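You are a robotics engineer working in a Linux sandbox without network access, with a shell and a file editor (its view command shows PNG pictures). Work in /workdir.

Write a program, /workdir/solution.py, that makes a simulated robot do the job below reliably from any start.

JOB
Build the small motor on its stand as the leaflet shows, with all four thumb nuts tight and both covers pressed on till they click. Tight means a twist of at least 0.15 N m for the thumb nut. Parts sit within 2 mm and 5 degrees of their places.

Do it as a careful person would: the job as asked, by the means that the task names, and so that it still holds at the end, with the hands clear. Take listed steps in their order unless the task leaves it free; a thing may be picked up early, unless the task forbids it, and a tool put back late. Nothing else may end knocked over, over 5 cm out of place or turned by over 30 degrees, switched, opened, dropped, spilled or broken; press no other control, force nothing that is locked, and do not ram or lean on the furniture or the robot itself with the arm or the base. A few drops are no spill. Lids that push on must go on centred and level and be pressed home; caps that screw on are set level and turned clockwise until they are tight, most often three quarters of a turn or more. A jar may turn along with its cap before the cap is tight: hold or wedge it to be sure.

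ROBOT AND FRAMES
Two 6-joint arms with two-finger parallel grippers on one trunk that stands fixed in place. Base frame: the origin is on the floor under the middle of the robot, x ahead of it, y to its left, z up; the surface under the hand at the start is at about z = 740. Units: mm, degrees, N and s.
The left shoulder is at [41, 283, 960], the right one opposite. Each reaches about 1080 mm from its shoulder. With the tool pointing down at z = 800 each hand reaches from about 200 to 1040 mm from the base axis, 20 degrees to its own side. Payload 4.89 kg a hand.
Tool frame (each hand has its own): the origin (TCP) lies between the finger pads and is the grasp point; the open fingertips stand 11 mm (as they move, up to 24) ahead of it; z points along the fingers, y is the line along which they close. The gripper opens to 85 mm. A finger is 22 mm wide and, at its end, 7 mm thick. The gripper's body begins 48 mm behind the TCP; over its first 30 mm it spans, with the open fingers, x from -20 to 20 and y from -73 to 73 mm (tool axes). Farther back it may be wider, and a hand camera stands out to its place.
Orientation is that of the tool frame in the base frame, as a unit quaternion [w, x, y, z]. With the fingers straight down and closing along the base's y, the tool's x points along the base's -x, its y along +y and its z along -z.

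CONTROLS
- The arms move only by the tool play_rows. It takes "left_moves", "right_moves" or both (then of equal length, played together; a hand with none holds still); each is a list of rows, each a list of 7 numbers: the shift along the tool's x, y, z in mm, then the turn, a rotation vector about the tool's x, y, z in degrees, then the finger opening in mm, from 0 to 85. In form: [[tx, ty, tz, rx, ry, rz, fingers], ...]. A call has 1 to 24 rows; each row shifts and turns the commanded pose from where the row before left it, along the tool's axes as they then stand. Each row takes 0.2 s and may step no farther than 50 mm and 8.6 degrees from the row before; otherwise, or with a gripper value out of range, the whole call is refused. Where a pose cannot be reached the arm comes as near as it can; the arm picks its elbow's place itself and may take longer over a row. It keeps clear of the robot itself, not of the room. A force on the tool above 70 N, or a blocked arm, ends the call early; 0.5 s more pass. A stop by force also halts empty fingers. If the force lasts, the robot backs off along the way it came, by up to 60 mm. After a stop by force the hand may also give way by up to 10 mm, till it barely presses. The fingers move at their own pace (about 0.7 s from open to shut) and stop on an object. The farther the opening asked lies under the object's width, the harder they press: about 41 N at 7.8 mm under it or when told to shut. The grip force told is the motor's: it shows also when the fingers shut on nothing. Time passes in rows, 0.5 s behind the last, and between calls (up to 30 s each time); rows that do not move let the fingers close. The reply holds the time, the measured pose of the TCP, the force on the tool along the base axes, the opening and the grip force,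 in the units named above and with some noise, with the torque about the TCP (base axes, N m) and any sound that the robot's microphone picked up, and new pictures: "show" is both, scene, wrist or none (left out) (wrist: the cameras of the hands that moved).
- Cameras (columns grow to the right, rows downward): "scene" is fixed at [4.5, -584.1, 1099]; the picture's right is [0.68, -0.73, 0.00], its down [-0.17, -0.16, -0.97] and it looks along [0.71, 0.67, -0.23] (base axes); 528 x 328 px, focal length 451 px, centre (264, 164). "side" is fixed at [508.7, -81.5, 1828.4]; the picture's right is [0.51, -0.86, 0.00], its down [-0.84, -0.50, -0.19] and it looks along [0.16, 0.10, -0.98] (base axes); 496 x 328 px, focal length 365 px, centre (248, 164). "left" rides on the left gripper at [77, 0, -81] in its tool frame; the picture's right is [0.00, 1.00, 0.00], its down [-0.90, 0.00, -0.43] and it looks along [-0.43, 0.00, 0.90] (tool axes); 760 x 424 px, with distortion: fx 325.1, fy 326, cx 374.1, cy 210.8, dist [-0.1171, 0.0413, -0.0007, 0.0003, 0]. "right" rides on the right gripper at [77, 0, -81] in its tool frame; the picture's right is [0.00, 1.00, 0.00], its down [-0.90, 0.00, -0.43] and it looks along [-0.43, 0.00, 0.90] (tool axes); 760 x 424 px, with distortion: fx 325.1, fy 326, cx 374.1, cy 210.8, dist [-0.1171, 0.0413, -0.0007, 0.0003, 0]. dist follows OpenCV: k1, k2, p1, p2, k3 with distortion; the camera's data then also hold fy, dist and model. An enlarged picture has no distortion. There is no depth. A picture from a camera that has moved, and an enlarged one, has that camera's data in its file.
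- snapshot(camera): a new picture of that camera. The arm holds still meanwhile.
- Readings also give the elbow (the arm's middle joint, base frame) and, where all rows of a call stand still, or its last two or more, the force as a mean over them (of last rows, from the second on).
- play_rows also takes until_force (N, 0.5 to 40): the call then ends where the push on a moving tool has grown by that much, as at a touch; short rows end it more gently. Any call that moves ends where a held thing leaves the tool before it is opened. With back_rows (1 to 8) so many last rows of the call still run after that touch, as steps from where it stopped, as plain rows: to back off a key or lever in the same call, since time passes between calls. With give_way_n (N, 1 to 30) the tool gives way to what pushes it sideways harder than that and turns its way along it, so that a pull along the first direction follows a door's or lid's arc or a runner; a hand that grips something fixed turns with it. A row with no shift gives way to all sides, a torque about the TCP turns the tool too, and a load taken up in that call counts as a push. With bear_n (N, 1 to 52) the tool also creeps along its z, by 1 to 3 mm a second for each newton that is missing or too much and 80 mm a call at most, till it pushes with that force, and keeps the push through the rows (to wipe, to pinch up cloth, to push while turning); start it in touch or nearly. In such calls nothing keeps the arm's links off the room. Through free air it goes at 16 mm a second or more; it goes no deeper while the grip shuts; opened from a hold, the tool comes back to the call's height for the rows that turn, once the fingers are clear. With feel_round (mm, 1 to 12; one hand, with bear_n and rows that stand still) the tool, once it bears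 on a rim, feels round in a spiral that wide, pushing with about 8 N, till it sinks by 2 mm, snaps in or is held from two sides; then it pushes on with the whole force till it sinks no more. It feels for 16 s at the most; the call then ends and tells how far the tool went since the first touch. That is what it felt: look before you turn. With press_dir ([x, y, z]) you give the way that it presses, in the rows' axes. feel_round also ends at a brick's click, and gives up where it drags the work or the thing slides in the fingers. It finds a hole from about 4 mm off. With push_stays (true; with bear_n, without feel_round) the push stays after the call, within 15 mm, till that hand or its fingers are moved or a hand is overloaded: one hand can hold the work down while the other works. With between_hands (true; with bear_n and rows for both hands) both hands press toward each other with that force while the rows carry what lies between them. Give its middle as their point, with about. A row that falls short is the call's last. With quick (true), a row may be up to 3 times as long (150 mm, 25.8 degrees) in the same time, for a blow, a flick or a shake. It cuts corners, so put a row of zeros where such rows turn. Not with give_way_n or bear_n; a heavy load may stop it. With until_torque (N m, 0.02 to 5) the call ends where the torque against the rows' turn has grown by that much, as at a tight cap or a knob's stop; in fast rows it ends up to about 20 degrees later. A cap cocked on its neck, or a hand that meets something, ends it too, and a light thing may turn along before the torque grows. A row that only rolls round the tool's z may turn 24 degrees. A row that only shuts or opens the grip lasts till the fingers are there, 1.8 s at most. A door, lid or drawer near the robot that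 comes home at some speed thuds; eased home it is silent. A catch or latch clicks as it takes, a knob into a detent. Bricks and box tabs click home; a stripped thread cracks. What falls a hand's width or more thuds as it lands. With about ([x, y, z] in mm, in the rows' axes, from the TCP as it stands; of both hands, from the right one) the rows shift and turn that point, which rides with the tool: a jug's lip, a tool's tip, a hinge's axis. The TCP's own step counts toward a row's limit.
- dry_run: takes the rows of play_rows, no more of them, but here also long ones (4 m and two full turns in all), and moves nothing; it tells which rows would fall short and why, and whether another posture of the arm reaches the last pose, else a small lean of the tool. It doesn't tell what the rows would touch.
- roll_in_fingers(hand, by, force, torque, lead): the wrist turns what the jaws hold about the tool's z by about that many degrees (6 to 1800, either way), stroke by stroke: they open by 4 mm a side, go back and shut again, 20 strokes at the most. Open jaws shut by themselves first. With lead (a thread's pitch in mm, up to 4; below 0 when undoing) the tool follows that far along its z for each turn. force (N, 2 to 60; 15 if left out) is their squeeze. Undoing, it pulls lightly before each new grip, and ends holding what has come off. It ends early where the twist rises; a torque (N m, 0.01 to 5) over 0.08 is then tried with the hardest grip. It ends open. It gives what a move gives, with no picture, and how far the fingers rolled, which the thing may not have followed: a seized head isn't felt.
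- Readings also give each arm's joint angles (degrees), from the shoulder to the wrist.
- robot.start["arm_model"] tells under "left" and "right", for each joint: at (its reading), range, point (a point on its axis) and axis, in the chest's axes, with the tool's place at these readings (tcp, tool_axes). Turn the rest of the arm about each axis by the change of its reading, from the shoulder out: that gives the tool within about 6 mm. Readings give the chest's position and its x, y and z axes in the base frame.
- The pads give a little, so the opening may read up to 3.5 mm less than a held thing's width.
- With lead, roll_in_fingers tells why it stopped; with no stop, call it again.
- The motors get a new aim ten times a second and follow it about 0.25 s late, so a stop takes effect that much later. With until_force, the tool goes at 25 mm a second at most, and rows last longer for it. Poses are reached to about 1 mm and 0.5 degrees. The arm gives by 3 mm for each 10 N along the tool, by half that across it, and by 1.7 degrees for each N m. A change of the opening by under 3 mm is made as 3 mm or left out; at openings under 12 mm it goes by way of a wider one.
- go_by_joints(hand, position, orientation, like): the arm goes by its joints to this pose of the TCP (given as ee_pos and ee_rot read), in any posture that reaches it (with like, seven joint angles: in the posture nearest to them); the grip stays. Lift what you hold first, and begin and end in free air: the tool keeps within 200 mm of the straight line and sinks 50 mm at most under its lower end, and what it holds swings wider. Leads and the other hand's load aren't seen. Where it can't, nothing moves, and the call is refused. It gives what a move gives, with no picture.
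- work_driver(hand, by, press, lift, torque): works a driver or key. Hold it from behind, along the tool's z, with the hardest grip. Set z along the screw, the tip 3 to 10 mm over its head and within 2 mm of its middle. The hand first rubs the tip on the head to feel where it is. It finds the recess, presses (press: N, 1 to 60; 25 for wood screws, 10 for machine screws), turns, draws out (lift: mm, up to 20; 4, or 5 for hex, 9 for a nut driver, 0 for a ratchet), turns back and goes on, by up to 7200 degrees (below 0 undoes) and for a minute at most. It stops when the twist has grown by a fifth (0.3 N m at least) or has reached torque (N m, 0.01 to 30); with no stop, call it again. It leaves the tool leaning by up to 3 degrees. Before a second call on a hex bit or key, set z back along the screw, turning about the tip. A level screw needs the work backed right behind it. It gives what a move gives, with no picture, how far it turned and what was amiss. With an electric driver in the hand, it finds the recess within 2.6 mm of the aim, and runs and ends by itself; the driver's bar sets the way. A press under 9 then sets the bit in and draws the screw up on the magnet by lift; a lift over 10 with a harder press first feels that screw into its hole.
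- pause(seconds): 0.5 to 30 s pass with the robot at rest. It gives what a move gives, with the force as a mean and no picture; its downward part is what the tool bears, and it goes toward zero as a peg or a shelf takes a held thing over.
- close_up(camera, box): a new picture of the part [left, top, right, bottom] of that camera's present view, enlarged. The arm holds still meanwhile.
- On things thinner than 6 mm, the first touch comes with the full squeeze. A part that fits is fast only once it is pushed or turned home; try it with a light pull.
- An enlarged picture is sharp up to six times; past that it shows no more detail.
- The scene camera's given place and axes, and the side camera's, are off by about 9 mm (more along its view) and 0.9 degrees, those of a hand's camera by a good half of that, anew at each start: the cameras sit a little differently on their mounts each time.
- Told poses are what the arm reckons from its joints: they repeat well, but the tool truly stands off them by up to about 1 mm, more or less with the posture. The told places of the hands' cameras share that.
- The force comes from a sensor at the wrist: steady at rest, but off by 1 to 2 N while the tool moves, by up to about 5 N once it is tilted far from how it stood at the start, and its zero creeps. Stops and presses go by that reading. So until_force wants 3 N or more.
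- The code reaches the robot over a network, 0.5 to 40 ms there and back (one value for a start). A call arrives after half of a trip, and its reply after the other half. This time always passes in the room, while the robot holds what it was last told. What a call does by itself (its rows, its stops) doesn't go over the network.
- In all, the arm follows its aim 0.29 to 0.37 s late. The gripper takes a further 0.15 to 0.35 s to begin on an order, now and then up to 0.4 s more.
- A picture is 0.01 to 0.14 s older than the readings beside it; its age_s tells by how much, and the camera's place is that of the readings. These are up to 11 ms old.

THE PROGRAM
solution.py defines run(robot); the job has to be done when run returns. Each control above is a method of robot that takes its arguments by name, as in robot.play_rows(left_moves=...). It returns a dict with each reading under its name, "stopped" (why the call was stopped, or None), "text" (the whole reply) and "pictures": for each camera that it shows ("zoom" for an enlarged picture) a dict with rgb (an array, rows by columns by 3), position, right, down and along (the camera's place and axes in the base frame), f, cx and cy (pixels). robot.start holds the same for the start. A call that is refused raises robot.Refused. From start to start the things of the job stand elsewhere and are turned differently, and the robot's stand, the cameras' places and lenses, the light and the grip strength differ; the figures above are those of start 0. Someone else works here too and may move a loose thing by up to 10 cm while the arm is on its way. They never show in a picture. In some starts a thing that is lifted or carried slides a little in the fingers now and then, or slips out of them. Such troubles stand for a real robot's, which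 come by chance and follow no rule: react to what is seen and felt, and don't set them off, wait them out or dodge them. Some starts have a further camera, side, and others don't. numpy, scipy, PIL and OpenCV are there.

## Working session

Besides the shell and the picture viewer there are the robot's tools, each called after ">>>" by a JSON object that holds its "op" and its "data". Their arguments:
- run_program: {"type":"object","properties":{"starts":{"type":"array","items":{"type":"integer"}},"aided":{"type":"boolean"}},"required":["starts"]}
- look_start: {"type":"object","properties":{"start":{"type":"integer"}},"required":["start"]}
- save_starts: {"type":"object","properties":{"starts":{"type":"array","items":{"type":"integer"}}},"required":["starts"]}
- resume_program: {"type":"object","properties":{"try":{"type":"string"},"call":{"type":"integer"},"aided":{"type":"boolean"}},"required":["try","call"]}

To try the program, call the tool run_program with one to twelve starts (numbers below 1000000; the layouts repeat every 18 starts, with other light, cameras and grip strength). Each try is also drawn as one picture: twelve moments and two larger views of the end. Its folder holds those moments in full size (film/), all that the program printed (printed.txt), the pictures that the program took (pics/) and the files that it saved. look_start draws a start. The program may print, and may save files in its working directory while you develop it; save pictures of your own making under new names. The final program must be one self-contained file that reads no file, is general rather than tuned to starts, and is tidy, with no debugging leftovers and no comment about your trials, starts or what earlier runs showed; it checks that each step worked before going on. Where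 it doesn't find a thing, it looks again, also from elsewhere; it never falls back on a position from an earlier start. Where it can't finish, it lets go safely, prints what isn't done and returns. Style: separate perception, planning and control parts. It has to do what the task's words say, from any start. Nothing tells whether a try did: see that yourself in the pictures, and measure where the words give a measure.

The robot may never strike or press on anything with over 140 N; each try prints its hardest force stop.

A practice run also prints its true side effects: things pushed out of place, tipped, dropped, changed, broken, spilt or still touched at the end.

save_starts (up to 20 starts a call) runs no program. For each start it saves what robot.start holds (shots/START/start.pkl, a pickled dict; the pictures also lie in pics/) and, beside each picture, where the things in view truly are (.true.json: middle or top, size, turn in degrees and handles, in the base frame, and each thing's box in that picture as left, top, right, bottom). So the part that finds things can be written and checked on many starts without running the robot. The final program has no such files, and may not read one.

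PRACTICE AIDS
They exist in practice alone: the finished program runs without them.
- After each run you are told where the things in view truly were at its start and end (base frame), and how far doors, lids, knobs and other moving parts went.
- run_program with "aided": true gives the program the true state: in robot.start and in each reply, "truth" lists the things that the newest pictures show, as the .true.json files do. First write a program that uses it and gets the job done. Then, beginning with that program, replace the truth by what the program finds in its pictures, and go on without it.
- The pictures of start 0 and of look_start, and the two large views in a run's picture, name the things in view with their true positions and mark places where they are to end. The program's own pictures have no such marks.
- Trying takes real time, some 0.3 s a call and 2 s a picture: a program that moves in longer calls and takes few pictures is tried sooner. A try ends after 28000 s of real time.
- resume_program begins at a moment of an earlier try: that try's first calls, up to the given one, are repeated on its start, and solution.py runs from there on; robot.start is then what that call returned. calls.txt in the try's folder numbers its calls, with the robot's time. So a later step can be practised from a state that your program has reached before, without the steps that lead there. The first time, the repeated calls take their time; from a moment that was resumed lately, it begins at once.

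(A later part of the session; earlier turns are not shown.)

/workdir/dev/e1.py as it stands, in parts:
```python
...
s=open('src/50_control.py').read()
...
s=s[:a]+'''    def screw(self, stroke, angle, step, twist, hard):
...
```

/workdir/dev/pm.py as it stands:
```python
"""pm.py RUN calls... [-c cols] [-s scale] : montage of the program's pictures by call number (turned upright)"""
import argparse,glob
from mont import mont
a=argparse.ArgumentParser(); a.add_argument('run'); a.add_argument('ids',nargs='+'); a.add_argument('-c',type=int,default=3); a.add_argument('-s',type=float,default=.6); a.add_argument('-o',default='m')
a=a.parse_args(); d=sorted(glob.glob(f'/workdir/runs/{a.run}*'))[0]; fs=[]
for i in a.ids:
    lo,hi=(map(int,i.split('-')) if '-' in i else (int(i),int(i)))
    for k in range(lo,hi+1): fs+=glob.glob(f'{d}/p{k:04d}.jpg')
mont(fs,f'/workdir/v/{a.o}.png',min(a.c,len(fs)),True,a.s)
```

>>> {"op": "run_program", "data": {"starts": [42,43,44,45,46,47,48,49,50,51,52,53], "aided": true}}

```text
start 42: the program ran to its end; ended at 1623 s after 1019 calls; force stops 0; side effects: none; picture: runs/030_start42/film.png
truly, at the start (base frame, mm): ball bearing middle [656.0, 302.0, 745.0], turned 132.0 degrees; finned stator middle [734.0, 471.0, 772.0], turned -85.0 degrees; motor rotor middle [988.0, 275.0, 806.0], turned -119.0 degrees; ball bearing middle [853.0, 440.0, 745.0], turned 44.0 degrees; rear end shield middle [997.0, 12.0, 751.0], turned 53.0 degrees; spacer sleeve middle [843.0, -20.0, 746.0], turned -117.0 degrees; spacer sleeve middle [847.0, 85.0, 746.0], turned 3.0 degrees; spacer sleeve middle [641.0, 90.0, 746.0], turned -87.0 degrees; spacer sleeve middle [979.0, 199.0, 746.0], turned -170.0 degrees; encoder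 wheel middle [736.0, 70.0, 747.0], turned -38.0 degrees; run capacitor middle [834.0, 359.0, 753.0], turned 87.0 degrees; terminal block middle [660.0, 175.0, 752.0], turned 59.0 degrees; thumb nut middle [729.0, -192.0, 745.0], turned -20.0 degrees; thumb nut middle [824.0, 33.0, 745.0], turned 155.0 degrees; thumb nut middle [644.0, -119.0, 745.0], turned 30.0 degrees; thumb nut middle [760.0, 17.0, 745.0], turned 176.0 degrees
truly, at the end (base frame, mm): ball bearing middle [850.0, 199.0, 789.0], turned 135.0 degrees; finned stator middle [850.0, 199.0, 816.0], turned -85.0 degrees; motor rotor middle [850.0, 200.0, 820.0], turned -119.0 degrees; ball bearing middle [850.0, 199.0, 854.0], turned 44.0 degrees; rear end shield middle [850.0, 200.0, 856.0], turned 0.0 degrees; spacer sleeve middle [815.0, 165.0, 862.0], turned -73.0 degrees; spacer sleeve middle [885.0, 165.0, 862.0], turned -44.0 degrees; spacer sleeve middle [884.0, 235.0, 862.0], turned -89.0 degrees; spacer sleeve middle [815.0, 235.0, 862.0], turned -172.0 degrees; encoder wheel middle [850.0, 200.0, 876.0], turned -40.0 degrees; run capacitor middle [778.0, 211.0, 794.0], turned 90.0 degrees; terminal block middle [778.0, 185.0, 793.0], turned 90.0 degrees; thumb nut middle [815.0, 234.0, 873.0], turned -40.0 degrees; thumb nut middle [815.0, 164.0, 873.0], turned 143.0 degrees; thumb nut middle [885.0, 234.0, 873.0], turned 22.0 degrees; thumb nut middle [885.0, 164.0, 873.0], turned 180.0 degrees
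built

start 43: the program ran to its end; ended at 1952 s after 1093 calls; force stops 0; side effects: none; picture: runs/030_start43/film.png
truly, at the start (base frame, mm): ball bearing middle [650.0, 569.0, 745.0], turned 162.0 degrees; finned stator middle [798.0, 486.0, 772.0], turned 84.0 degrees; motor rotor middle [752.0, 287.0, 806.0], turned 169.0 degrees; ball bearing middle [652.0, -46.0, 745.0], turned 84.0 degrees; rear end shield middle [777.0, -49.0, 751.0], turned -143.0 degrees; spacer sleeve middle [575.0, -208.0, 746.0], turned -83.0 degrees; spacer sleeve middle [626.0, -242.0, 746.0], turned 2.0 degrees; spacer sleeve middle [937.0, -82.0, 746.0], turned -80.0 degrees; spacer sleeve middle [832.0, 46.0, 746.0], turned -84.0 degrees; encoder wheel middle [559.0, 77.0, 747.0], turned -28.0 degrees; run capacitor middle [580.0, 327.0, 753.0], turned -151.0 degrees; terminal block middle [637.0, 342.0, 752.0], turned 89.0 degrees; thumb nut middle [685.0, -91.0, 745.0], turned -78.0 degrees; thumb nut middle [580.0, -38.0, 745.0], turned 31.0 degrees; thumb nut middle [576.0, 138.0, 745.0], turned -151.0 degrees; thumb nut middle [831.0, -177.0, 745.0], turned 67.0 degrees
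truly, at the end (base frame, mm): ball bearing middle [750.0, 150.0, 789.0], turned 159.0 degrees; finned stator middle [750.0, 150.0, 816.0], turned 84.0 degrees; motor rotor middle [751.0, 150.0, 820.0], turned 168.0 degrees; ball bearing middle [751.0, 150.0, 854.0], turned 113.0 degrees; rear end shield middle [750.0, 150.0, 856.0], turned 0.0 degrees; spacer sleeve middle [785.0, 185.0, 862.0], turned -84.0 degrees; spacer sleeve middle [716.0, 186.0, 862.0], turned -126.0 degrees; spacer sleeve middle [785.0, 115.0, 862.0], turned 4.0 degrees; encoder wheel middle [751.0, 150.0, 876.0], turned -29.0 degrees; run capacitor middle [678.0, 162.0, 794.0], turned -90.0 degrees; thumb nut middle [715.0, 115.0, 873.0], turned -80.0 degrees; thumb nut middle [785.0, 185.0, 873.0], turned 18.0 degrees; thumb nut middle [785.0, 115.0, 873.0], turned 140.0 degrees; thumb nut middle [715.0, 185.0, 873.0], turned 27.0 degrees; encoder cover middle [750.0, 150.0, 874.0], turned -160.0 degrees; terminal box lid middle [678.0, 150.0, 798.0], turned -90.0 degrees
built

start 44: the program ran to its end; ended at 1562 s after 605 calls; force stops 0; side effects: none; picture: runs/030_start44/film.png
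truly, at the start (base frame, mm): ball bearing middle [976.0, 85.0, 745.0], turned -103.0 degrees; finned stator middle [687.0, 132.0, 772.0], turned -163.0 degrees; motor rotor middle [969.0, 181.0, 806.0], turned 140.0 degrees; ball bearing middle [809.0, -27.0, 745.0], turned 147.0 degrees; rear end shield middle [905.0, -91.0, 751.0], turned -95.0 degrees; spacer sleeve middle [976.0, -111.0, 746.0], turned -152.0 degrees; spacer sleeve middle [858.0, 233.0, 746.0], turned -180.0 degrees; spacer sleeve middle [739.0, -15.0, 746.0], turned 48.0 degrees; spacer sleeve middle [679.0, 42.0, 746.0], turned -171.0 degrees; encoder wheel middle [784.0, -216.0, 747.0], turned -95.0 degrees; run capacitor middle [813.0, 249.0, 753.0], turned -175.0 degrees; terminal block middle [733.0, 349.0, 752.0], turned 176.0 degrees; thumb nut middle [861.0, -173.0, 745.0], turned 94.0 degrees; thumb nut middle [778.0, -117.0, 745.0], turned 135.0 degrees; thumb nut middle [994.0, 32.0, 745.0], turned -132.0 degrees; thumb nut middle [819.0, -334.0, 745.0], turned -83.0 degrees
truly, at the end (base frame, mm): ball bearing middle [976.0, 85.0, 745.0], turned -103.0 degrees; finned stator middle [687.0, 132.0, 772.0], turned -163.0 degrees; motor rotor middle [969.0, 181.0, 806.0], turned 140.0 degrees; ball bearing middle [809.0, -27.0, 745.0], turned 147.0 degrees; rear end shield middle [905.0, -91.0, 751.0], turned -95.0 degrees; spacer sleeve middle [976.0, -111.0, 746.0], turned -152.0 degrees; spacer sleeve middle [852.0, 231.0, 746.0], turned 180.0 degrees; encoder wheel middle [784.0, -216.0, 747.0], turned -95.0 degrees; run capacitor middle [778.0, 110.0, 794.0], turned -89.0 degrees; terminal block middle [778.0, 84.0, 793.0], turned -89.0 degrees; thumb nut middle [861.0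, -173.0, 745.0], turned 94.0 degrees; thumb nut middle [778.0, -117.0, 745.0], turned 135.0 degrees; thumb nut middle [994.0, 32.0, 745.0], turned -132.0 degrees; thumb nut middle [819.0, -334.0, 745.0], turned -83.0 degrees; encoder cover middle [681.0, -166.0, 758.0], turned -134.0 degrees; terminal box lid middle [874.0, 244.0, 758.0], turned -89.0 degrees
STUCK fit the terminal box lid the terminal box lid isn't to be found

start 45: the program ran to its end; ended at 1541 s after 979 calls; force stops 0; side effects: none; picture: runs/030_start45/film.png
truly, at the start (base frame, mm): ball bearing middle [732.0, 369.0, 745.0], turned -41.0 degrees; finned stator middle [945.0, 408.0, 772.0], turned -23.0 degrees; motor rotor middle [795.0, 359.0, 806.0], turned 165.0 degrees; ball bearing middle [905.0, 215.0, 745.0], turned -58.0 degrees; rear end shield middle [957.0, -241.0, 751.0], turned 105.0 degrees; spacer sleeve middle [981.0, 80.0, 746.0], turned 97.0 degrees; spacer sleeve middle [695.0, -182.0, 746.0], turned -178.0 degrees; spacer sleeve middle [665.0, -10.0, 746.0], turned 45.0 degrees; spacer sleeve middle [617.0, 112.0, 746.0], turned 131.0 degrees; encoder wheel middle [717.0, -50.0, 747.0], turned -61.0 degrees; run capacitor middle [780.0, 436.0, 753.0], turned -178.0 degrees; terminal block middle [754.0, 269.0, 752.0], turned 131.0 degrees; thumb nut middle [676.0, 255.0, 745.0], turned 160.0 degrees; thumb nut middle [769.0, -142.0, 745.0], turned -129.0 degrees; thumb nut middle [947.0, 8.0, 745.0], turned 153.0 degrees; thumb nut middle [792.0, -191.0, 745.0], turned 133.0 degrees
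truly, at the end (base frame, mm): ball bearing middle [800.0, 99.0, 854.0], turned -59.0 degrees; finned stator middle [800.0, 100.0, 816.0], turned -23.0 degrees; motor rotor middle [800.0, 99.0, 820.0], turned 165.0 degrees; ball bearing middle [800.0, 99.0, 789.0], turned -136.0 degrees; rear end shield middle [801.0, 100.0, 856.0], turned 90.0 degrees; spacer sleeve middle [766.0, 135.0, 862.0], turned 87.0 degrees; spacer sleeve middle [835.0, 65.0, 862.0], turned 14.0 degrees; spacer sleeve middle [836.0, 135.0, 862.0], turned 134.0 degrees; encoder wheel middle [800.0, 99.0, 876.0], turned -61.0 degrees; run capacitor middle [728.0, 112.0, 794.0], turned 90.0 degrees; terminal block middle [728.0, 85.0, 793.0], turned 90.0 degrees; thumb nut middle [835.0, 135.0, 873.0], turned 144.0 degrees; thumb nut middle [765.0, 65.0, 873.0], turned -110.0 degrees; thumb nut middle [765.0, 135.0, 873.0], turned 113.0 degrees; thumb nut middle [835.0, 65.0, 873.0], turned 106.0 degrees; encoder cover middle [801.0, 100.0, 874.0], turned -101.0 degrees
built

start 46: the program ran to its end; ended at 355 s after 177 calls; force stops 0; side effects: wm lid on the floor; picture: runs/030_start46/film.png
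truly, at the start (base frame, mm): ball bearing middle [762.0, 310.0, 745.0], turned -147.0 degrees; finned stator middle [785.0, 464.0, 772.0], turned 0.0 degrees; motor rotor middle [668.0, 211.0, 806.0], turned -114.0 degrees; ball bearing middle [538.0, 87.0, 745.0], turned 91.0 degrees; rear end shield middle [870.0, -288.0, 751.0], turned -106.0 degrees; spacer sleeve middle [599.0, 178.0, 746.0], turned 72.0 degrees; spacer sleeve middle [525.0, -341.0, 746.0], turned -48.0 degrees; spacer sleeve middle [559.0, -139.0, 746.0], turned -82.0 degrees; spacer sleeve middle [643.0, -151.0, 746.0], turned -43.0 degrees; encoder wheel middle [727.0, -128.0, 747.0], turned -109.0 degrees; run capacitor middle [647.0, 354.0, 753.0], turned -33.0 degrees; terminal block middle [495.0, 132.0, 752.0], turned 43.0 degrees; thumb nut middle [580.0, -94.0, 745.0], turned 51.0 degrees; thumb nut middle [819.0, 131.0, 745.0], turned -119.0 degrees; thumb nut middle [655.0, -240.0, 745.0], turned 28.0 degrees; thumb nut middle [648.0, -101.0, 745.0], turned -140.0 degrees
truly, at the end (base frame, mm): ball bearing middle [762.0, 310.0, 745.0], turned -147.0 degrees; finned stator middle [785.0, 464.0, 772.0], turned 0.0 degrees; motor rotor middle [668.0, 211.0, 806.0], turned -114.0 degrees; ball bearing middle [538.0, 87.0, 745.0], turned 91.0 degrees; rear end shield middle [870.0, -288.0, 751.0], turned -106.0 degrees; spacer sleeve middle [525.0, -341.0, 746.0], turned -48.0 degrees; spacer sleeve middle [643.0, -151.0, 746.0], turned -43.0 degrees; encoder wheel middle [727.0, -128.0, 747.0], turned -109.0 degrees; run capacitor middle [628.0, 61.0, 794.0], turned 90.0 degrees; terminal block middle [628.0, 36.0, 793.0], turned 90.0 degrees; thumb nut middle [580.0,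 -94.0, 745.0], turned 51.0 degrees; thumb nut middle [819.0, 131.0, 745.0], turned -119.0 degrees; thumb nut middle [655.0, -240.0, 745.0], turned 28.0 degrees; thumb nut middle [648.0, -101.0, 745.0], turned -140.0 degrees; encoder cover middle [695.0, -400.0, 758.0], turned -22.0 degrees; terminal box lid middle [-315.0, 687.0, 13.0], turned -55.0 degrees
STUCK fit the terminal box lid the terminal box lid isn't to be found

start 47: the program ran to its end; ended at 1619 s after 960 calls; force stops 0; side effects: none; picture: runs/030_start47/film.png
truly, at the start (base frame, mm): ball bearing middle [886.0, 183.0, 745.0], turned -34.0 degrees; finned stator middle [817.0, 428.0, 772.0], turned 158.0 degrees; motor rotor middle [714.0, 210.0, 806.0], turned 81.0 degrees; ball bearing middle [590.0, 11.0, 745.0], turned -131.0 degrees; rear end shield middle [837.0, -203.0, 751.0], turned -122.0 degrees; spacer sleeve middle [668.0, -216.0, 746.0], turned 79.0 degrees; spacer sleeve middle [585.0, -152.0, 746.0], turned 7.0 degrees; spacer sleeve middle [714.0, -250.0, 746.0], turned 128.0 degrees; encoder wheel middle [845.0, 38.0, 747.0], turned -178.0 degrees; run capacitor middle [604.0, -81.0, 753.0], turned 78.0 degrees; terminal block middle [565.0, 475.0, 752.0], turned 80.0 degrees; thumb nut middle [883.0, 103.0, 745.0], turned 137.0 degrees; thumb nut middle [692.0, -90.0, 745.0], turned 137.0 degrees; thumb nut middle [653.0, -329.0, 745.0], turned 2.0 degrees; thumb nut middle [697.0, -316.0, 745.0], turned 138.0 degrees; encoder cover middle [607.0, -258.0, 758.0], turned -41.0 degrees
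truly, at the end (base frame, mm): ball bearing middle [750.0, 49.0, 854.0], turned -33.0 degrees; finned stator middle [750.0, 49.0, 816.0], turned 158.0 degrees; motor rotor middle [750.0, 49.0, 820.0], turned 76.0 degrees; ball bearing middle [750.0, 50.0, 789.0], turned -134.0 degrees; rear end shield middle [750.0, 49.0, 856.0], turned -91.0 degrees; spacer sleeve middle [785.0, 15.0, 862.0], turned 63.0 degrees; spacer sleeve middle [785.0, 84.0, 862.0], turned 6.0 degrees; spacer sleeve middle [715.0, 15.0, 862.0], turned 130.0 degrees; spacer sleeve middle [716.0, 85.0, 862.0], turned -151.0 degrees; encoder wheel middle [750.0, 49.0, 876.0], turned -62.0 degrees; run capacitor middle [678.0, 61.0, 794.0], turned -90.0 degrees; thumb nut middle [715.0, 85.0, 873.0], turned 130.0 degrees; thumb nut middle [785.0, 84.0, 873.0], turned 131.0 degrees; thumb nut middle [785.0, 14.0, 873.0], turned -21.0 degrees; thumb nut middle [715.0, 15.0, 873.0], turned 133.0 degrees; encoder cover middle [750.0, 49.0, 874.0], turned -42.0 degrees
built

start 48: the program ran to its end; ended at 1809 s after 1081 calls; force stops 0; side effects: none; picture: runs/030_start48/film.png
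truly, at the start (base frame, mm): ball bearing middle [769.0, 322.0, 745.0], turned 76.0 degrees; finned stator middle [1014.0, 491.0, 772.0], turned -93.0 degrees; motor rotor middle [857.0, 339.0, 806.0], turned 130.0 degrees; ball bearing middle [1006.0, 395.0, 745.0], turned 77.0 degrees; rear end shield middle [709.0, -177.0, 751.0], turned 105.0 degrees; spacer sleeve middle [653.0, 133.0, 746.0], turned 27.0 degrees; spacer sleeve middle [958.0, 254.0, 746.0], turned -75.0 degrees; spacer sleeve middle [670.0, 99.0, 746.0], turned 121.0 degrees; spacer sleeve middle [839.0, 109.0, 746.0], turned -88.0 degrees; encoder wheel middle [939.0, 71.0, 747.0], turned -120.0 degrees; run capacitor middle [811.0, 593.0, 753.0], turned 0.0 degrees; terminal block middle [681.0, 324.0, 752.0], turned 35.0 degrees; thumb nut middle [996.0, 144.0, 745.0], turned 171.0 degrees; thumb nut middle [835.0, -67.0, 745.0], turned 67.0 degrees; thumb nut middle [831.0, 51.0, 745.0], turned -100.0 degrees; thumb nut middle [780.0, 82.0, 745.0], turned 152.0 degrees
truly, at the end (base frame, mm): ball bearing middle [850.0, 200.0, 789.0], turned 19.0 degrees; finned stator middle [850.0, 199.0, 816.0], turned -93.0 degrees; motor rotor middle [850.0, 200.0, 820.0], turned 129.0 degrees; ball bearing middle [850.0, 200.0, 854.0], turned 77.0 degrees; rear end shield middle [850.0, 200.0, 856.0], turned 89.0 degrees; spacer sleeve middle [885.0, 234.0, 862.0], turned 89.0 degrees; spacer sleeve middle [885.0, 165.0, 862.0], turned -46.0 degrees; spacer sleeve middle [815.0, 165.0, 862.0], turned 121.0 degrees; spacer sleeve middle [815.0, 235.0, 862.0], turned 177.0 degrees; encoder wheel middle [850.0, 200.0, 876.0], turned -120.0 degrees; run capacitor middle [778.0, 212.0, 794.0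], turned 90.0 degrees; thumb nut middle [815.0, 235.0, 873.0], turned 130.0 degrees; thumb nut middle [885.0, 164.0, 873.0], turned 45.0 degrees; thumb nut middle [885.0, 234.0, 873.0], turned -114.0 degrees; thumb nut middle [815.0, 165.0, 873.0], turned 74.0 degrees; encoder cover middle [850.0, 200.0, 874.0], turned 9.0 degrees
built

start 49: the program ran to its end; ended at 1643 s after 1007 calls; force stops 0; side effects: none; picture: runs/030_start49/film.png
truly, at the start (base frame, mm): ball bearing middle [629.0, 282.0, 745.0], turned -156.0 degrees; finned stator middle [662.0, 456.0, 772.0], turned 118.0 degrees; motor rotor middle [734.0, 252.0, 806.0], turned -63.0 degrees; ball bearing middle [898.0, 149.0, 745.0], turned 76.0 degrees; rear end shield middle [814.0, -79.0, 751.0], turned 176.0 degrees; spacer sleeve middle [591.0, -207.0, 746.0], turned 129.0 degrees; spacer sleeve middle [777.0, -157.0, 746.0], turned 75.0 degrees; spacer sleeve middle [557.0, -5.0, 746.0], turned -83.0 degrees; spacer sleeve middle [893.0, -93.0, 746.0], turned 105.0 degrees; encoder wheel middle [543.0, -202.0, 747.0], turned 178.0 degrees; run capacitor middle [575.0, -48.0, 753.0], turned -56.0 degrees; terminal block middle [631.0, 336.0, 752.0], turned 5.0 degrees; thumb nut middle [922.0, 26.0, 745.0], turned -128.0 degrees; thumb nut middle [725.0, -166.0, 745.0], turned -133.0 degrees; thumb nut middle [599.0, 230.0, 745.0], turned 132.0 degrees; thumb nut middle [914.0, -198.0, 745.0], turned 39.0 degrees
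truly, at the end (base frame, mm): ball bearing middle [750.0, 100.0, 789.0], turned -173.0 degrees; finned stator middle [750.0, 100.0, 816.0], turned 117.0 degrees; motor rotor middle [750.0, 100.0, 820.0], turned -56.0 degrees; ball bearing middle [750.0, 100.0, 854.0], turned 22.0 degrees; rear end shield middle [750.0, 100.0, 856.0], turned 179.0 degrees; spacer sleeve middle [785.0, 65.0, 862.0], turned 97.0 degrees; spacer sleeve middle [716.0, 135.0, 862.0], turned 14.0 degrees; spacer sleeve middle [786.0, 134.0, 862.0], turned -87.0 degrees; spacer sleeve middle [715.0, 65.0, 862.0], turned 104.0 degrees; encoder wheel middle [750.0, 100.0, 876.0], turned 178.0 degrees; run capacitor middle [678.0, 112.0, 794.0], turned 89.0 degrees; terminal block middle [678.0, 86.0, 793.0], turned 90.0 degrees; thumb nut middle [715.0, 135.0, 873.0], turned -146.0 degrees; thumb nut middle [715.0, 65.0, 873.0], turned -141.0 degrees; thumb nut middle [785.0, 134.0, 873.0], turned 119.0 degrees; thumb nut middle [785.0, 64.0, 873.0], turned 2.0 degrees
built

start 50: the program ran to its end; ended at 310 s after 155 calls; force stops 0; side effects: wm capacitor is still touched; picture: runs/030_start50/film.png
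truly, at the start (base frame, mm): ball bearing middle [541.0, 432.0, 745.0], turned 6.0 degrees; finned stator middle [876.0, 237.0, 772.0], turned 97.0 degrees; motor rotor middle [710.0, 245.0, 806.0], turned -162.0 degrees; ball bearing middle [558.0, 255.0, 745.0], turned 177.0 degrees; rear end shield middle [833.0, -73.0, 751.0], turned 38.0 degrees; spacer sleeve middle [714.0, -295.0, 746.0], turned -126.0 degrees; spacer sleeve middle [677.0, -228.0, 746.0], turned 158.0 degrees; spacer sleeve middle [535.0, -39.0, 746.0], turned 18.0 degrees; spacer sleeve middle [726.0, 50.0, 746.0], turned -79.0 degrees; encoder wheel middle [864.0, 143.0, 747.0], turned 161.0 degrees; run capacitor middle [626.0, 504.0, 753.0], turned -81.0 degrees; terminal block middle [743.0, 396.0, 752.0], turned -135.0 degrees; thumb nut middle [622.0, 285.0, 745.0], turned 31.0 degrees; thumb nut middle [649.0, -172.0, 745.0], turned 123.0 degrees; thumb nut middle [655.0, -47.0, 745.0], turned -41.0 degrees; thumb nut middle [700.0, -54.0, 745.0], turned -152.0 degrees
truly, at the end (base frame, mm): ball bearing middle [541.0, 432.0, 745.0], turned 6.0 degrees; finned stator middle [876.0, 237.0, 772.0], turned 97.0 degrees; motor rotor middle [710.0, 245.0, 806.0], turned -162.0 degrees; ball bearing middle [558.0, 255.0, 745.0], turned 177.0 degrees; rear end shield middle [833.0, -73.0, 751.0], turned 38.0 degrees; spacer sleeve middle [714.0, -295.0, 746.0], turned -126.0 degrees; spacer sleeve middle [677.0, -228.0, 746.0], turned 158.0 degrees; spacer sleeve middle [535.0, -39.0, 746.0], turned 18.0 degrees; spacer sleeve middle [726.0, 50.0, 746.0], turned -79.0 degrees; encoder wheel middle [864.0, 143.0, 747.0], turned 161.0 degrees; run capacitor middle [584.0, 132.0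, 757.0], turned 39.0 degrees; terminal block middle [678.0, 135.0, 793.0], turned -90.0 degrees; thumb nut middle [622.0, 285.0, 745.0], turned 31.0 degrees; thumb nut middle [649.0, -172.0, 745.0], turned 123.0 degrees; thumb nut middle [655.0, -47.0, 745.0], turned -41.0 degrees; thumb nut middle [700.0, -54.0, 745.0], turned -152.0 degrees
STUCK fit the capacitor something was in the way

start 51: the program ran to its end; ended at 1471 s after 765 calls; force stops 0; side effects: wm spacer0 on the floor; picture: runs/030_start51/film.png
truly, at the start (base frame, mm): ball bearing middle [973.0, 56.0, 745.0], turned 12.0 degrees; finned stator middle [840.0, 407.0, 772.0], turned -179.0 degrees; motor rotor middle [773.0, 114.0, 806.0], turned 167.0 degrees; ball bearing middle [703.0, 114.0, 745.0], turned -19.0 degrees; rear end shield middle [730.0, -230.0, 751.0], turned 158.0 degrees; spacer sleeve middle [649.0, 97.0, 746.0], turned -29.0 degrees; spacer sleeve middle [895.0, -302.0, 746.0], turned -169.0 degrees; spacer sleeve middle [697.0, -38.0, 746.0], turned 123.0 degrees; spacer sleeve middle [951.0, -234.0, 746.0], turned 131.0 degrees; encoder wheel middle [731.0, -326.0, 747.0], turned -146.0 degrees; run capacitor middle [732.0, 178.0, 753.0], turned 128.0 degrees; terminal block middle [801.0, 289.0, 752.0], turned -60.0 degrees; thumb nut middle [890.0, -172.0, 745.0], turned 66.0 degrees; thumb nut middle [815.0, -484.0, 745.0], turned 70.0 degrees; thumb nut middle [994.0, -187.0, 745.0], turned -156.0 degrees; thumb nut middle [903.0, -380.0, 745.0], turned 2.0 degrees
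truly, at the end (base frame, mm): ball bearing middle [850.0, 0.0, 854.0], turned 12.0 degrees; finned stator middle [850.0, 0.0, 816.0], turned 175.0 degrees; motor rotor middle [850.0, 0.0, 820.0], turned 153.0 degrees; ball bearing middle [850.0, 0.0, 789.0], turned -22.0 degrees; rear end shield middle [850.0, 0.0, 856.0], turned 180.0 degrees; spacer sleeve middle [413.0, 496.0, 6.0], turned 175.0 degrees; spacer sleeve middle [885.0, 35.0, 862.0], turned -171.0 degrees; spacer sleeve middle [884.0, -35.0, 862.0], turned 128.0 degrees; spacer sleeve middle [815.0, -35.0, 862.0], turned 163.0 degrees; encoder wheel middle [731.0, -326.0, 747.0], turned -146.0 degrees; run capacitor middle [778.0, 12.0, 794.0], turned -90.0 degrees; terminal block middle [778.0, -14.0, 793.0], turned -91.0 degrees; thumb nut middle [890.0, -172.0, 745.0], turned 66.0 degrees; thumb nut middle [815.0, -484.0, 745.0], turned 70.0 degrees; thumb nut middle [994.0, -187.0, 745.0], turned -156.0 degrees; thumb nut middle [903.0, -380.0, 745.0], turned 2.0 degrees
STUCK fit the spacer sleeve the spacer sleeve isn't to be found

start 52: the program ran to its end; ended at 1762 s after 1061 calls; force stops 1, the hardest at 70 N; side effects: none; picture: runs/030_start52/film.png
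truly, at the start (base frame, mm): ball bearing middle [1029.0, 237.0, 745.0], turned 148.0 degrees; finned stator middle [627.0, 81.0, 772.0], turned 53.0 degrees; motor rotor middle [850.0, 311.0, 806.0], turned -47.0 degrees; ball bearing middle [714.0, 215.0, 745.0], turned -115.0 degrees; rear end shield middle [822.0, -235.0, 751.0], turned -81.0 degrees; spacer sleeve middle [854.0, -92.0, 746.0], turned -4.0 degrees; spacer sleeve middle [976.0, -14.0, 746.0], turned 152.0 degrees; spacer sleeve middle [898.0, 135.0, 746.0], turned 166.0 degrees; spacer sleeve middle [905.0, -168.0, 746.0], turned -5.0 degrees; encoder wheel middle [676.0, -344.0, 747.0], turned -149.0 degrees; run capacitor middle [682.0, 333.0, 753.0], turned -4.0 degrees; terminal block middle [778.0, 203.0, 752.0], turned 52.0 degrees; thumb nut middle [774.0, -153.0, 745.0], turned -119.0 degrees; thumb nut middle [956.0, -219.0, 745.0], turned -92.0 degrees; thumb nut middle [729.0, -335.0, 745.0], turned 84.0 degrees; thumb nut middle [739.0, -215.0, 745.0], turned 23.0 degrees
truly, at the end (base frame, mm): ball bearing middle [850.0, 49.0, 854.0], turned 134.0 degrees; finned stator middle [850.0, 50.0, 816.0], turned 52.0 degrees; motor rotor middle [850.0, 49.0, 820.0], turned -48.0 degrees; ball bearing middle [850.0, 49.0, 789.0], turned -113.0 degrees; rear end shield middle [850.0, 49.0, 856.0], turned -90.0 degrees; spacer sleeve middle [885.0, 84.0, 862.0], turned -2.0 degrees; spacer sleeve middle [816.0, 85.0, 862.0], turned 106.0 degrees; spacer sleeve middle [885.0, 15.0, 862.0], turned -120.0 degrees; spacer sleeve middle [815.0, 15.0, 862.0], turned -2.0 degrees; encoder wheel middle [850.0, 49.0, 876.0], turned -150.0 degrees; terminal block middle [778.0, 36.0, 793.0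], turned 89.0 degrees; thumb nut middle [885.0, 84.0, 873.0], turned -135.0 degrees; thumb nut middle [815.0, 85.0, 873.0], turned -111.0 degrees; thumb nut middle [815.0, 15.0, 873.0], turned 76.0 degrees; thumb nut middle [885.0, 14.0, 873.0], turned 30.0 degrees; encoder cover middle [850.0, 49.0, 874.0], turned 115.0 degrees
built

start 53: the program ran to its end; ended at 1642 s after 1024 calls; force stops 0; side effects: none; picture: runs/030_start53/film.png
truly, at the start (base frame, mm): ball bearing middle [703.0, 551.0, 745.0], turned 120.0 degrees; finned stator middle [921.0, 559.0, 772.0], turned -65.0 degrees; motor rotor middle [977.0, 233.0, 806.0], turned 67.0 degrees; ball bearing middle [758.0, 569.0, 745.0], turned 178.0 degrees; rear end shield middle [872.0, 38.0, 751.0], turned -178.0 degrees; spacer sleeve middle [648.0, 273.0, 746.0], turned -169.0 degrees; spacer sleeve middle [755.0, -161.0, 746.0], turned 2.0 degrees; spacer sleeve middle [746.0, -63.0, 746.0], turned 75.0 degrees; spacer sleeve middle [872.0, -73.0, 746.0], turned 154.0 degrees; encoder wheel middle [648.0, -159.0, 747.0], turned 136.0 degrees; run capacitor middle [668.0, 391.0, 753.0], turned 65.0 degrees; terminal block middle [775.0, 329.0, 752.0], turned 142.0 degrees; thumb nut middle [718.0, 85.0, 745.0], turned 170.0 degrees; thumb nut middle [675.0, 4.0, 745.0], turned 157.0 degrees; thumb nut middle [958.0, 104.0, 745.0], turned -86.0 degrees; thumb nut middle [868.0, -116.0, 745.0], turned 180.0 degrees
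truly, at the end (base frame, mm): ball bearing middle [850.0, 200.0, 789.0], turned 116.0 degrees; finned stator middle [850.0, 200.0, 816.0], turned -91.0 degrees; motor rotor middle [850.0, 200.0, 820.0], turned 68.0 degrees; ball bearing middle [850.0, 200.0, 854.0], turned 178.0 degrees; rear end shield middle [850.0, 200.0, 856.0], turned 180.0 degrees; spacer sleeve middle [885.0, 234.0, 862.0], turned 179.0 degrees; spacer sleeve middle [884.0, 165.0, 862.0], turned 1.0 degrees; spacer sleeve middle [815.0, 235.0, 862.0], turned 169.0 degrees; encoder wheel middle [850.0, 200.0, 876.0], turned 137.0 degrees; run capacitor middle [778.0, 211.0, 794.0], turned -90.0 degrees; terminal block middle [777.0, 186.0, 793.0], turned 90.0 degrees; thumb nut middle [885.0, 235.0, 873.0], turned -23.0 degrees; thumb nut middle [815.0, 165.0, 873.0], turned 105.0 degrees; thumb nut middle [885.0, 165.0, 873.0], turned -117.0 degrees; thumb nut middle [815.0, 235.0, 873.0], turned 152.0 degrees; encoder cover middle [850.0, 200.0, 874.0], turned -166.0 degrees
built
```

```bash
cd /workdir; rm -rf runs/030*/pics; du -sh .; for r in runs/030*; do echo "== $r $(grep END $r/log.txt | tail -1) snaps $(grep -c 'heard:.*\(snap\|click\)' $r/replies.txt) $(grep -c 'heard:.*crack' $r/replies.txt)"; grep -h 'TROUBLE\|REJECT\|STUCK\|DROP\|DOUBT' $r/log.txt | grep -v 'dropped by' | cut -c1-100 | sed 's/TROUBLE //; s/ at \[/[/; s/  */ /g' | head -12 | tr '\n' ';'; echo; done
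```

```text
1.2G	.
== runs/030_start42 [1019] END real 8701.32 cpu 384.12 snaps 2 0
[265] DROP rear end shield 4 [747.01 320.17 934.12];[896] encoder wheel it isn't where it was[735.02 71. 783.53] ;[943] DROP encoder cover 0 [ 837.88 -102.25 940.31];
== runs/030_start43 [1093] END real 9865.38 cpu 546.06 snaps 2 0
[113] DOUBT terminal box lid;[166] DOUBT terminal box lid;[356] DROP rear end shield 7 [759.21 89.09 936.04];[1027] encoder cover it isn't where it was[ 686.6 -195.18 927.5 ] ;[1048] DROP encoder cover 7 [731.14 35.99 939.06];
== runs/030_start44 [605] END real 4695.51 cpu 721.04 snaps 0 0
[99] terminal box lid it slipped out of the fingers[772.56 485.83 935.66] ;[163] terminal box lid it slipped out of the fingers[778.01 192.87 935.21] ;[269] terminal box lid it isn't where it was[869.3 240.33 793.1 ] ;[365] terminal box lid it isn't where it was[871.68 245.07 792.41] ;[434] terminal box lid the fingers missed it[776.07 98.95 823.17] ;[517] terminal box lid it isn't where it was[870.63 243.64 793.2 ] ;[604] STUCK fit the terminal box lid the terminal box lid isn't to be found;
== runs/030_start45 [979] END real 8379.19 cpu 381.92 snaps 2 0
[232] DROP bearing 1 [740.02 343.85 924.82];[281] DROP rear end shield 2 [ 927.1 -173.5 936.04];
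== runs/030_start46 [177] END real 1200.39 cpu 146.89 snaps 0 0
[86] DROP terminal box lid 3 [536.05 248.52 935.27];[176] STUCK fit the terminal box lid the terminal box lid isn't to be found;
== runs/030_start47 [960] END real 8895.39 cpu 389.44 snaps 2 0
[204] DROP rotor 1 [ 716.3 193.03 1041.41];[912] DROP encoder cover 4 [ 664.16 -134.82 939.35];
== runs/030_start48 [1081] END real 9223.23 cpu 429.72 snaps 2 0
[36] terminal block it isn't where it was[681.74 324.76 793.26] ;[79] DROP capacitor 2 [803.91 516.85 938.22];[159] terminal box lid it isn't where it was[689.03 453.02 928.86] ;[1022] DROP encoder cover 7 [799.16 142.64 937.36];
== runs/030_start49 [1007] END real 8912.34 cpu 405.85 snaps 2 0
[192] DROP rotor 3 [ 736.86 205.26 1042.08];[233] DROP bearing 0 [895.67 148.69 925.62];
== runs/030_start50 [155] END real 1171.81 cpu 88.45 snaps 0 0
[85] capacitor it has slid in the fingers[675.93 145.07 839.54] ;[90] capacitor something was in the way[713.39 352.29 781.83] ;[95] capacitor something was in the way[673.81 392.34 782.09] ;[100] capacitor something was in the way[662.66 440.88 782.24] ;[105] capacitor something was in the way[653.96 492.14 782.21] ;[110] capacitor something was in the way[593.03 361.99 782.35] ;[115] capacitor something was in the way[751.84 393.72 781.98] ;[120] capacitor something was in the way[612.36 532.08 782.28] ;[125] capacitor something was in the way[703.56 501.54 781.79] ;[130] capacitor something was in the way[837.87 518.59 782.02] ;[135] capacitor something was in the way[837.56 427.12 781.9 ] ;[140] capacitor something was in the way[753.26 311.62 782.01] ;
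== runs/030_start51 [765] END real 4592.96 cpu 467.96 snaps 1 0
[164] DROP stator 7 [847.2 121.09 951.41];[214] rotor it slipped out of the fingers[770.08 113.31 977.16] ;[304] spacer sleeve it slipped out of the fingers[772.27 63.5 927.86] ;[764] STUCK fit the spacer sleeve the spacer sleeve isn't to be found;
== runs/030_start52 [1061] END real 9867.08 cpu 381.95 snaps 2 0
[40] DROP terminal block 1 [777.52 186.23 937.99];[452] DROP thumb nut 5 [827.05 -34.19 927.21];
== runs/030_start53 [1024] END real 8797.53 cpu 367.98 snaps 2 0
[172] DROP stator 1 [913.36 523.82 951.27];[407] DROP thumb nut 8 [851.35 206.03 925.36];[452] REJECT nut;
```

```bash
cd /workdir; cat > dev/probe.py <<'E'
import sys,re,glob,numpy as np
rows=[]
for r in sorted(glob.glob(sys.argv[1])):
    for l in open(r+'/log.txt'):
        if 'PROBE' in l:
            p=re.findall(r'\(([-\d.]+) ([-\d.]+|None)\)',l)
            y0=float(p[0][0]); s=[(float(t),(float(y)-y0+180)%360-180) for t,y in p[1:-1] if y!='None']
            held=max([t for k,(t,y) in enumerate(s) if all(abs(v)<1.5 for _,v in s[:k+1])],default=0)
            rows.append(held); print(r[-2:],f'held {held:.2f}',' '.join(f'{t*100:.0f}/{y:.0f}' for t,y in s))
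print(np.sort(rows))
E
python dev/probe.py 'runs/030*'
```

```text
42 held 0.28 16/0 17/-1 11/-1 9/-1 7/-1 2/-1 7/-1 14/-1 22/-1 28/-1
42 held 0.16 16/-1 23/-3 24/-5 26/-7 27/-8 28/-10 35/-12
42 held 0.25 25/0 28/-2 30/-3 31/-5
42 held 0.26 15/0 12/0 11/0 9/0 3/0 12/0 14/0 17/0 26/-1 26/-2
43 held 0.20 10/0 5/0 13/0 17/-1 20/-1 26/-2 27/-3 29/-5 29/-6 31/-8
43 held 0.23 15/-1 12/-1 10/-1 12/-1 14/-1 23/-1 25/-2 24/-4 27/-5 27/-7
43 held 0.30 9/0 6/0 13/0 20/0 26/0 30/-1
43 held 0.00 27/-2 26/-4 28/-6 29/-8 32/-10
45 held 0.30 4/0 11/0 14/-1 22/-1 30/-1
45 held 0.24 6/0 11/0 15/0 24/-1 24/-3 23/-4 28/-6 30/-8 29/-9 27/-11
45 held 0.27 10/0 16/0 22/0 27/0 26/-2 27/-3 30/-5
45 held 0.26 15/0 20/0 26/-1 29/-2 32/-4
47 held 0.25 14/0 11/0 11/0 8/0 6/0 11/0 17/0 22/-1 25/-1 28/-3
47 held 0.25 23/0 25/-1 22/-3 24/-4 28/-6 31/-7
47 held 0.32 12/0 12/0 10/0 2/0 7/0 13/0 20/-1 26/-1 32/-1
47 held 0.23 9/0 6/0 9/0 18/0 21/0 23/-1 28/-2 28/-4 28/-5 26/-7
48 held 0.32 19/0 23/0 32/0
48 held 0.20 14/0 9/0 7/0 12/0 20/-1 21/-2 24/-4 21/-5 25/-7 28/-9
48 held 0.21 21/-1 19/-1 14/-1 12/-1 8/-1 7/-1 11/-1 18/-1 25/-2 30/-3
48 held 0.17 17/-1 24/-3 25/-5 28/-7 19/-8 25/-8 22/-8 16/-8 16/-9 12/-9
49 held 0.26 20/0 26/-1 25/-1 21/-1 19/-1 17/-1 15/-2 16/-2 13/-2 11/-2
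49 held 0.26 6/0 9/0 16/0 20/0 26/-1 23/-2 27/-4 28/-6 30/-7 32/-9
49 held 0.26 26/0 18/0 18/0 16/0 14/-1 13/-1 11/-1 6/-1 5/-1 8/-1
49 held 0.00 24/-2 24/-2 22/-2 21/-2 13/-3 14/-3 13/-3 11/-3 6/-3 2/-3
52 held 0.23 6/0 2/0 8/0 13/0 22/0 23/-1 27/-2 28/-3 30/-5
52 held 0.00 24/-2 26/-3 25/-5 25/-6 28/-8 28/-10 25/-10 23/-10 22/-10 21/-11
52 held 0.21 12/0 17/0 21/-1 18/-2 21/-4 24/-5 25/-7 28/-8 24/-10 27/-11
52 held 0.19 19/0 17/0 12/0 9/0 10/0 9/0 4/0 9/0 14/0 17/0
53 held 0.33 24/0 33/-1
53 held 0.22 14/0 11/0 12/0 17/0 22/0 25/-2 26/-3 25/-5 28/-6 30/-8
53 held 0.00 22/-2 26/-4 23/-6 25/-8 28/-9 31/-10
53 held 0.19 19/-1 20/-3 24/-5 20/-7 26/-9 29/-11 29/-13 28/-13 29/-13 24/-14
[0.   0.   0.   0.   0.16 0.17 0.19 0.19 0.2  0.2  0.21 0.21 0.22 0.23
 0.23 0.23 0.24 0.25 0.25 0.25 0.26 0.26 0.26 0.26 0.26 0.27 0.28 0.3
 0.3  0.32 0.32 0.33]
```

```bash
cd /workdir; awk -F'[][]' '$2>=62 && $2<=96' runs/030_start50/log.txt | cut -c1-200; python dev/pm.py 030_start50 70-88 -c 4 -s 0.5; python - <<'E'
import pickle,glob
for f in sorted(glob.glob('/workdir/runs/030_start50/p00[6-9]*.cam')):
    if 68<int(f[-8:-4])<96:
        t=[x for x in pickle.load(open(f,'rb'))['truth'] if 'capac' in x['name']]
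        print(f[-8:-4],t and {k:t[0][k] for k in('centre','yaw','tilt','foot_top_z')})
E
```

```text
[62]  on bench <[624.33 503.85 739.47] r[ 0.    0.   99.01]> 0.98 147
[65]  on bench <[624.18 504.11 739.47] r[ 0.    0.   99.54]> 0.85 158
[67]  shut 17.90 [ 0.3 -0.2  0.9] [ 0.86 -0.9   0.1 ]
[68]  gripped [-0.23  0.07 -0.07  0.    0.   -0.45] 0.72 112
[70]  load [-0.28 -0.11 -0.2   0.    0.33 -0.07] 0.74 112
[71]  motor [-0.08 -0.05 -0.11  0.    0.   -0.08] 0.85 751
[74]  load [-0.12  0.03 -0.18  0.03  0.23 -0.04] 0.54 112
[74]  load, wide <[-2.67 -0.01 -2.22] r[ 0.21 25.56 -0.06]> 0.66 102 True
[75]  motor [ 0.37 -0.33 -0.44  0.    0.   -0.04] 0.80 526
[75] CHECKPOINT over capacitor real 563.96 cpu 61.06
[82]  above [-0.15  0.03 14.94] [ 1.  -1.5  0.7]
[83]    touch 3.00 [ 0.05  0.13 14.44] [ 0.6 -1.4  1.1]
[84]    touch 5.00 [ 0.15  0.23 14.44] [ 0.3 -1.4  1. ]
[85] TROUBLE capacitor it has slid in the fingers at [675.93 145.07 839.54] 
[85] CHECKPOINT trouble real 617.35 cpu 61.13
[87]  load [-0.45  0.2  -0.05  0.01 -0.12  0.12] 0.70 83
[90]  set down [0.11 0.44 4.75] [ 1.  -0.7  0.7]
[90] TROUBLE capacitor something was in the way at [713.39 352.29 781.83] 
[90] CHECKPOINT trouble real 659.88 cpu 61.46
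[92]  load [-0.45  0.18 -0.05  0.01 -0.12  0.13] 0.67 83
[95]  set down [0.57 0.51 5.01] [ 0.8 -1.   0.9]
[95] TROUBLE capacitor something was in the way at [673.81 392.34 782.09] 
[95] CHECKPOINT trouble real 698.52 cpu 62.06
0070 {'centre': [677.0, 162.0, 913.0], 'yaw': -90.0, 'tilt': 0, 'foot_top_z': [900.0, 927.0]}
0071 {'centre': [677.0, 162.0, 914.0], 'yaw': -90.0, 'tilt': 0, 'foot_top_z': [900.0, 927.0]}
0074 {'centre': [677.0, 161.0, 816.0], 'yaw': -90.0, 'tilt': 0, 'foot_top_z': [803.0, 829.0]}
0075 {'centre': [678.0, 161.0, 816.0], 'yaw': -90.0, 'tilt': 0, 'foot_top_z': [803.0, 829.0]}
0087 {'centre': [705.0, 351.0, 912.0], 'yaw': 9.0, 'tilt': 23, 'foot_top_z': [895.0, 929.0]}
0092 {'centre': [663.0, 389.0, 912.0], 'yaw': 9.0, 'tilt': 23, 'foot_top_z': [895.0, 930.0]}
```

View /workdir/v/m.png

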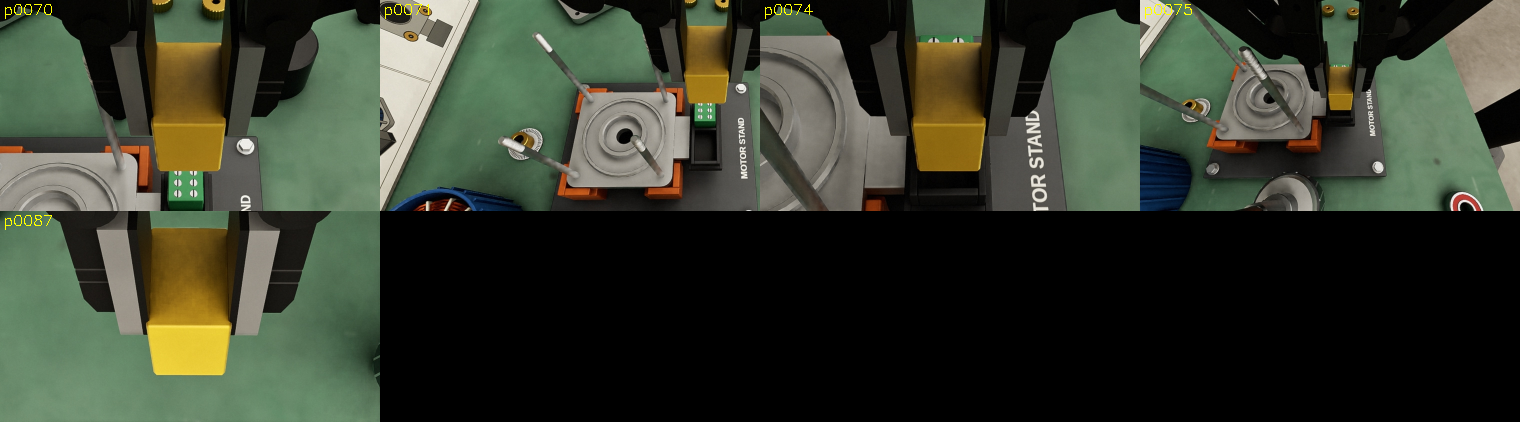

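```bash
cd /workdir; sed -n '/^def fit_in_hand/,/^def fit_seated/p' dev/src/35* | head -90; grep -H -B1 'load, wide' runs/02[2-9]*/log.txt runs/030*/log.txt | grep -v '^--' | sed 's/runs.//; s/.log.txt.//; s/_start/_/' | awk '/load, wide/{print prev " ## " $0} {prev=$0}' | sed 's/  */ /g; s/## [0-9_]*\[[0-9]*\] load, wide//' | awk '{print}' > /tmp/wide.txt; wc -l /tmp/wide.txt; grep True /tmp/wide.txt | cut -c1-170
```

```text
def fit_in_hand(view, kind, held, tip, spread):
    """Refines a part's pose in the tool frame; it turns about a point between the pads, tip mm ahead of the TCP."""
    pivot = Pose((0, 0, tip))
    fit = fit_edges(lambda x: [(view, view.pose, kind.shape, view.tool @ pivot.nudged(x) @ pivot.inverse() @ held)],
                    spread, (2.0,) + FINE)
    fit.pose = pivot.nudged(fit.values) @ pivot.inverse() @ held
    return fit


def has_slid(view, kind, before, now):
    """Whether two poses in the hand differ in a way that the camera can tell; it is poor at telling distance."""
    a, b = (view.tool.apply(pose.apply(kind.middle)) for pose in (before, now))
    return np.linalg.norm(np.cross(b - a, unit(a - view.pose.p))) > 0.7 or angle_between(before.R, now.R) > 2.5


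def search_in_hand(view, kind, held, tip):
    """A part's pose in the tool frame after it has slid or swung between the pads."""
    pivot, found = Pose((0, 0, tip)), []
    for swing in np.arange(-24, 25, min(6.0, 150 / kind.height)):
        guess = view.tool @ pivot.nudged(vec(0, 0, 0, 0, swing, 0)) @ pivot.inverse() @ held
        pose, score = search(view, kind.shape, guess, 10, 1.25, axes=view.tool.R.T[::2])
        found.append((score - abs(swing) / 2000, view.tool.inverse() @ pose))
    starts = [pose for _, pose in sorted(found, key=lambda f: -f[0])[:3]]
    fits = [fit_in_hand(view, kind, pose, tip, (1.5, 0.3, 1.5, 0.3, 3, 1.0 * bool(kind.period))) for pose in starts]
    return max(fits, key=lambda fit: fit.support)
23 /tmp/wide.txt
026_12[489] load [ 1.09 -0.31 0.08 0.06 -0.03 0.06] 0.34 349  <[ 0.23 -0.02 -3.63] r[ 0.05 -1.05 -0.04]> 0.68 352 True
026_13[59] load [-0. -0.05 0.02 0.08 0.14 0.03] 0.62 184  <[ 0.01 -1.82 -4.09] r[ 3.94 -0.02 -0.17]> 0.84 203 True
026_15[88] load [-0.05 0.14 -0.03 0.02 -0.18 -0.38] 0.64 112  <[ 4.83 0.07 -5.49] r[ 0.08 -15.55 0.24]> 0.81 126 True
026_15[92] load [-0.02 -0.06 -0.05 -0.02 -0.02 0.4 ] 0.56 124  <[-5.55 -0.08 3.98] r[-0.01 13.64 0.04]> 0.81 112 True
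026_2[41] load [ 0.64 -0.08 0.58 0.01 -0.1 -0.11] 0.68 230  <[-0.05 -0.02 -1.43] r[ 0.11 -0.01 0.14]> 0.68 230 True
026_2[45] load [ 0.69 -0.08 0.53 0.02 -0.01 -0.11] 0.67 230  <[-0.03 0.2 -1.26] r[0.3 0.01 0.2 ]> 0.73 230 True
026_2[58] load [ 0.69 -0.07 0.51 0.01 -0. -0.11] 0.67 230  <[-0.01 0.18 -1.3 ] r[ 0.39 -0.01 0.16]> 0.74 230 True
029_30[165] load [ 0.26 0.01 -0.04 0.01 -0.37 0. ] 0.70 288  <[ 1.33 -0.03 -0.93] r[ 0.01 -3.83 0. ]> 0.87 283 True
029_31[434] load [0.92 0.03 0.64 0.01 0.06 0. ] 0.82 220  <[ 4.45 -0.07 -6.21] r[-0.03 -4.36 -0. ]> 0.64 218 True
029_31[437] load [0.9 0.02 0.63 0.03 0.05 0. ] 0.83 220  <[ 4.34 -0.04 -6.08] r[-0.02 -4.3 -0. ]> 0.63 218 True
030_50[74] load [-0.12 0.03 -0.18 0.03 0.23 -0.04] 0.54 112  <[-2.67 -0.01 -2.22] r[ 0.21 25.56 -0.06]> 0.66 102 True
030_51[380] load [ 0.03 0.02 -0.02 -0.01 -0.01 0. ] 0.61 97  <[ 4.93 -0.07 -4.13] r[ 0.01 -4.09 -0. ]> 0.45 103 True
030_53[213] load [-0.36 -0.02 -0.12 0.06 0.06 0. ] 0.39 158  <[-0.13 0.05 -3.7 ] r[0.08 0.14 0. ]> 0.91 179 True
030_53[604] load [ 1.9 0.01 0.32 0. -0.25 0. ] 0.86 220  <[ 0.25 0.06 -2.19] r[ 0.01 -2.3 0. ]> 0.80 220 True
030_53[607] load [ 1.9 0.01 0.32 0. -0.25 0. ] 0.85 220  <[ 0.05 0.07 -2.06] r[ 0.02 -2.11 0.01]> 0.80 220 True
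```

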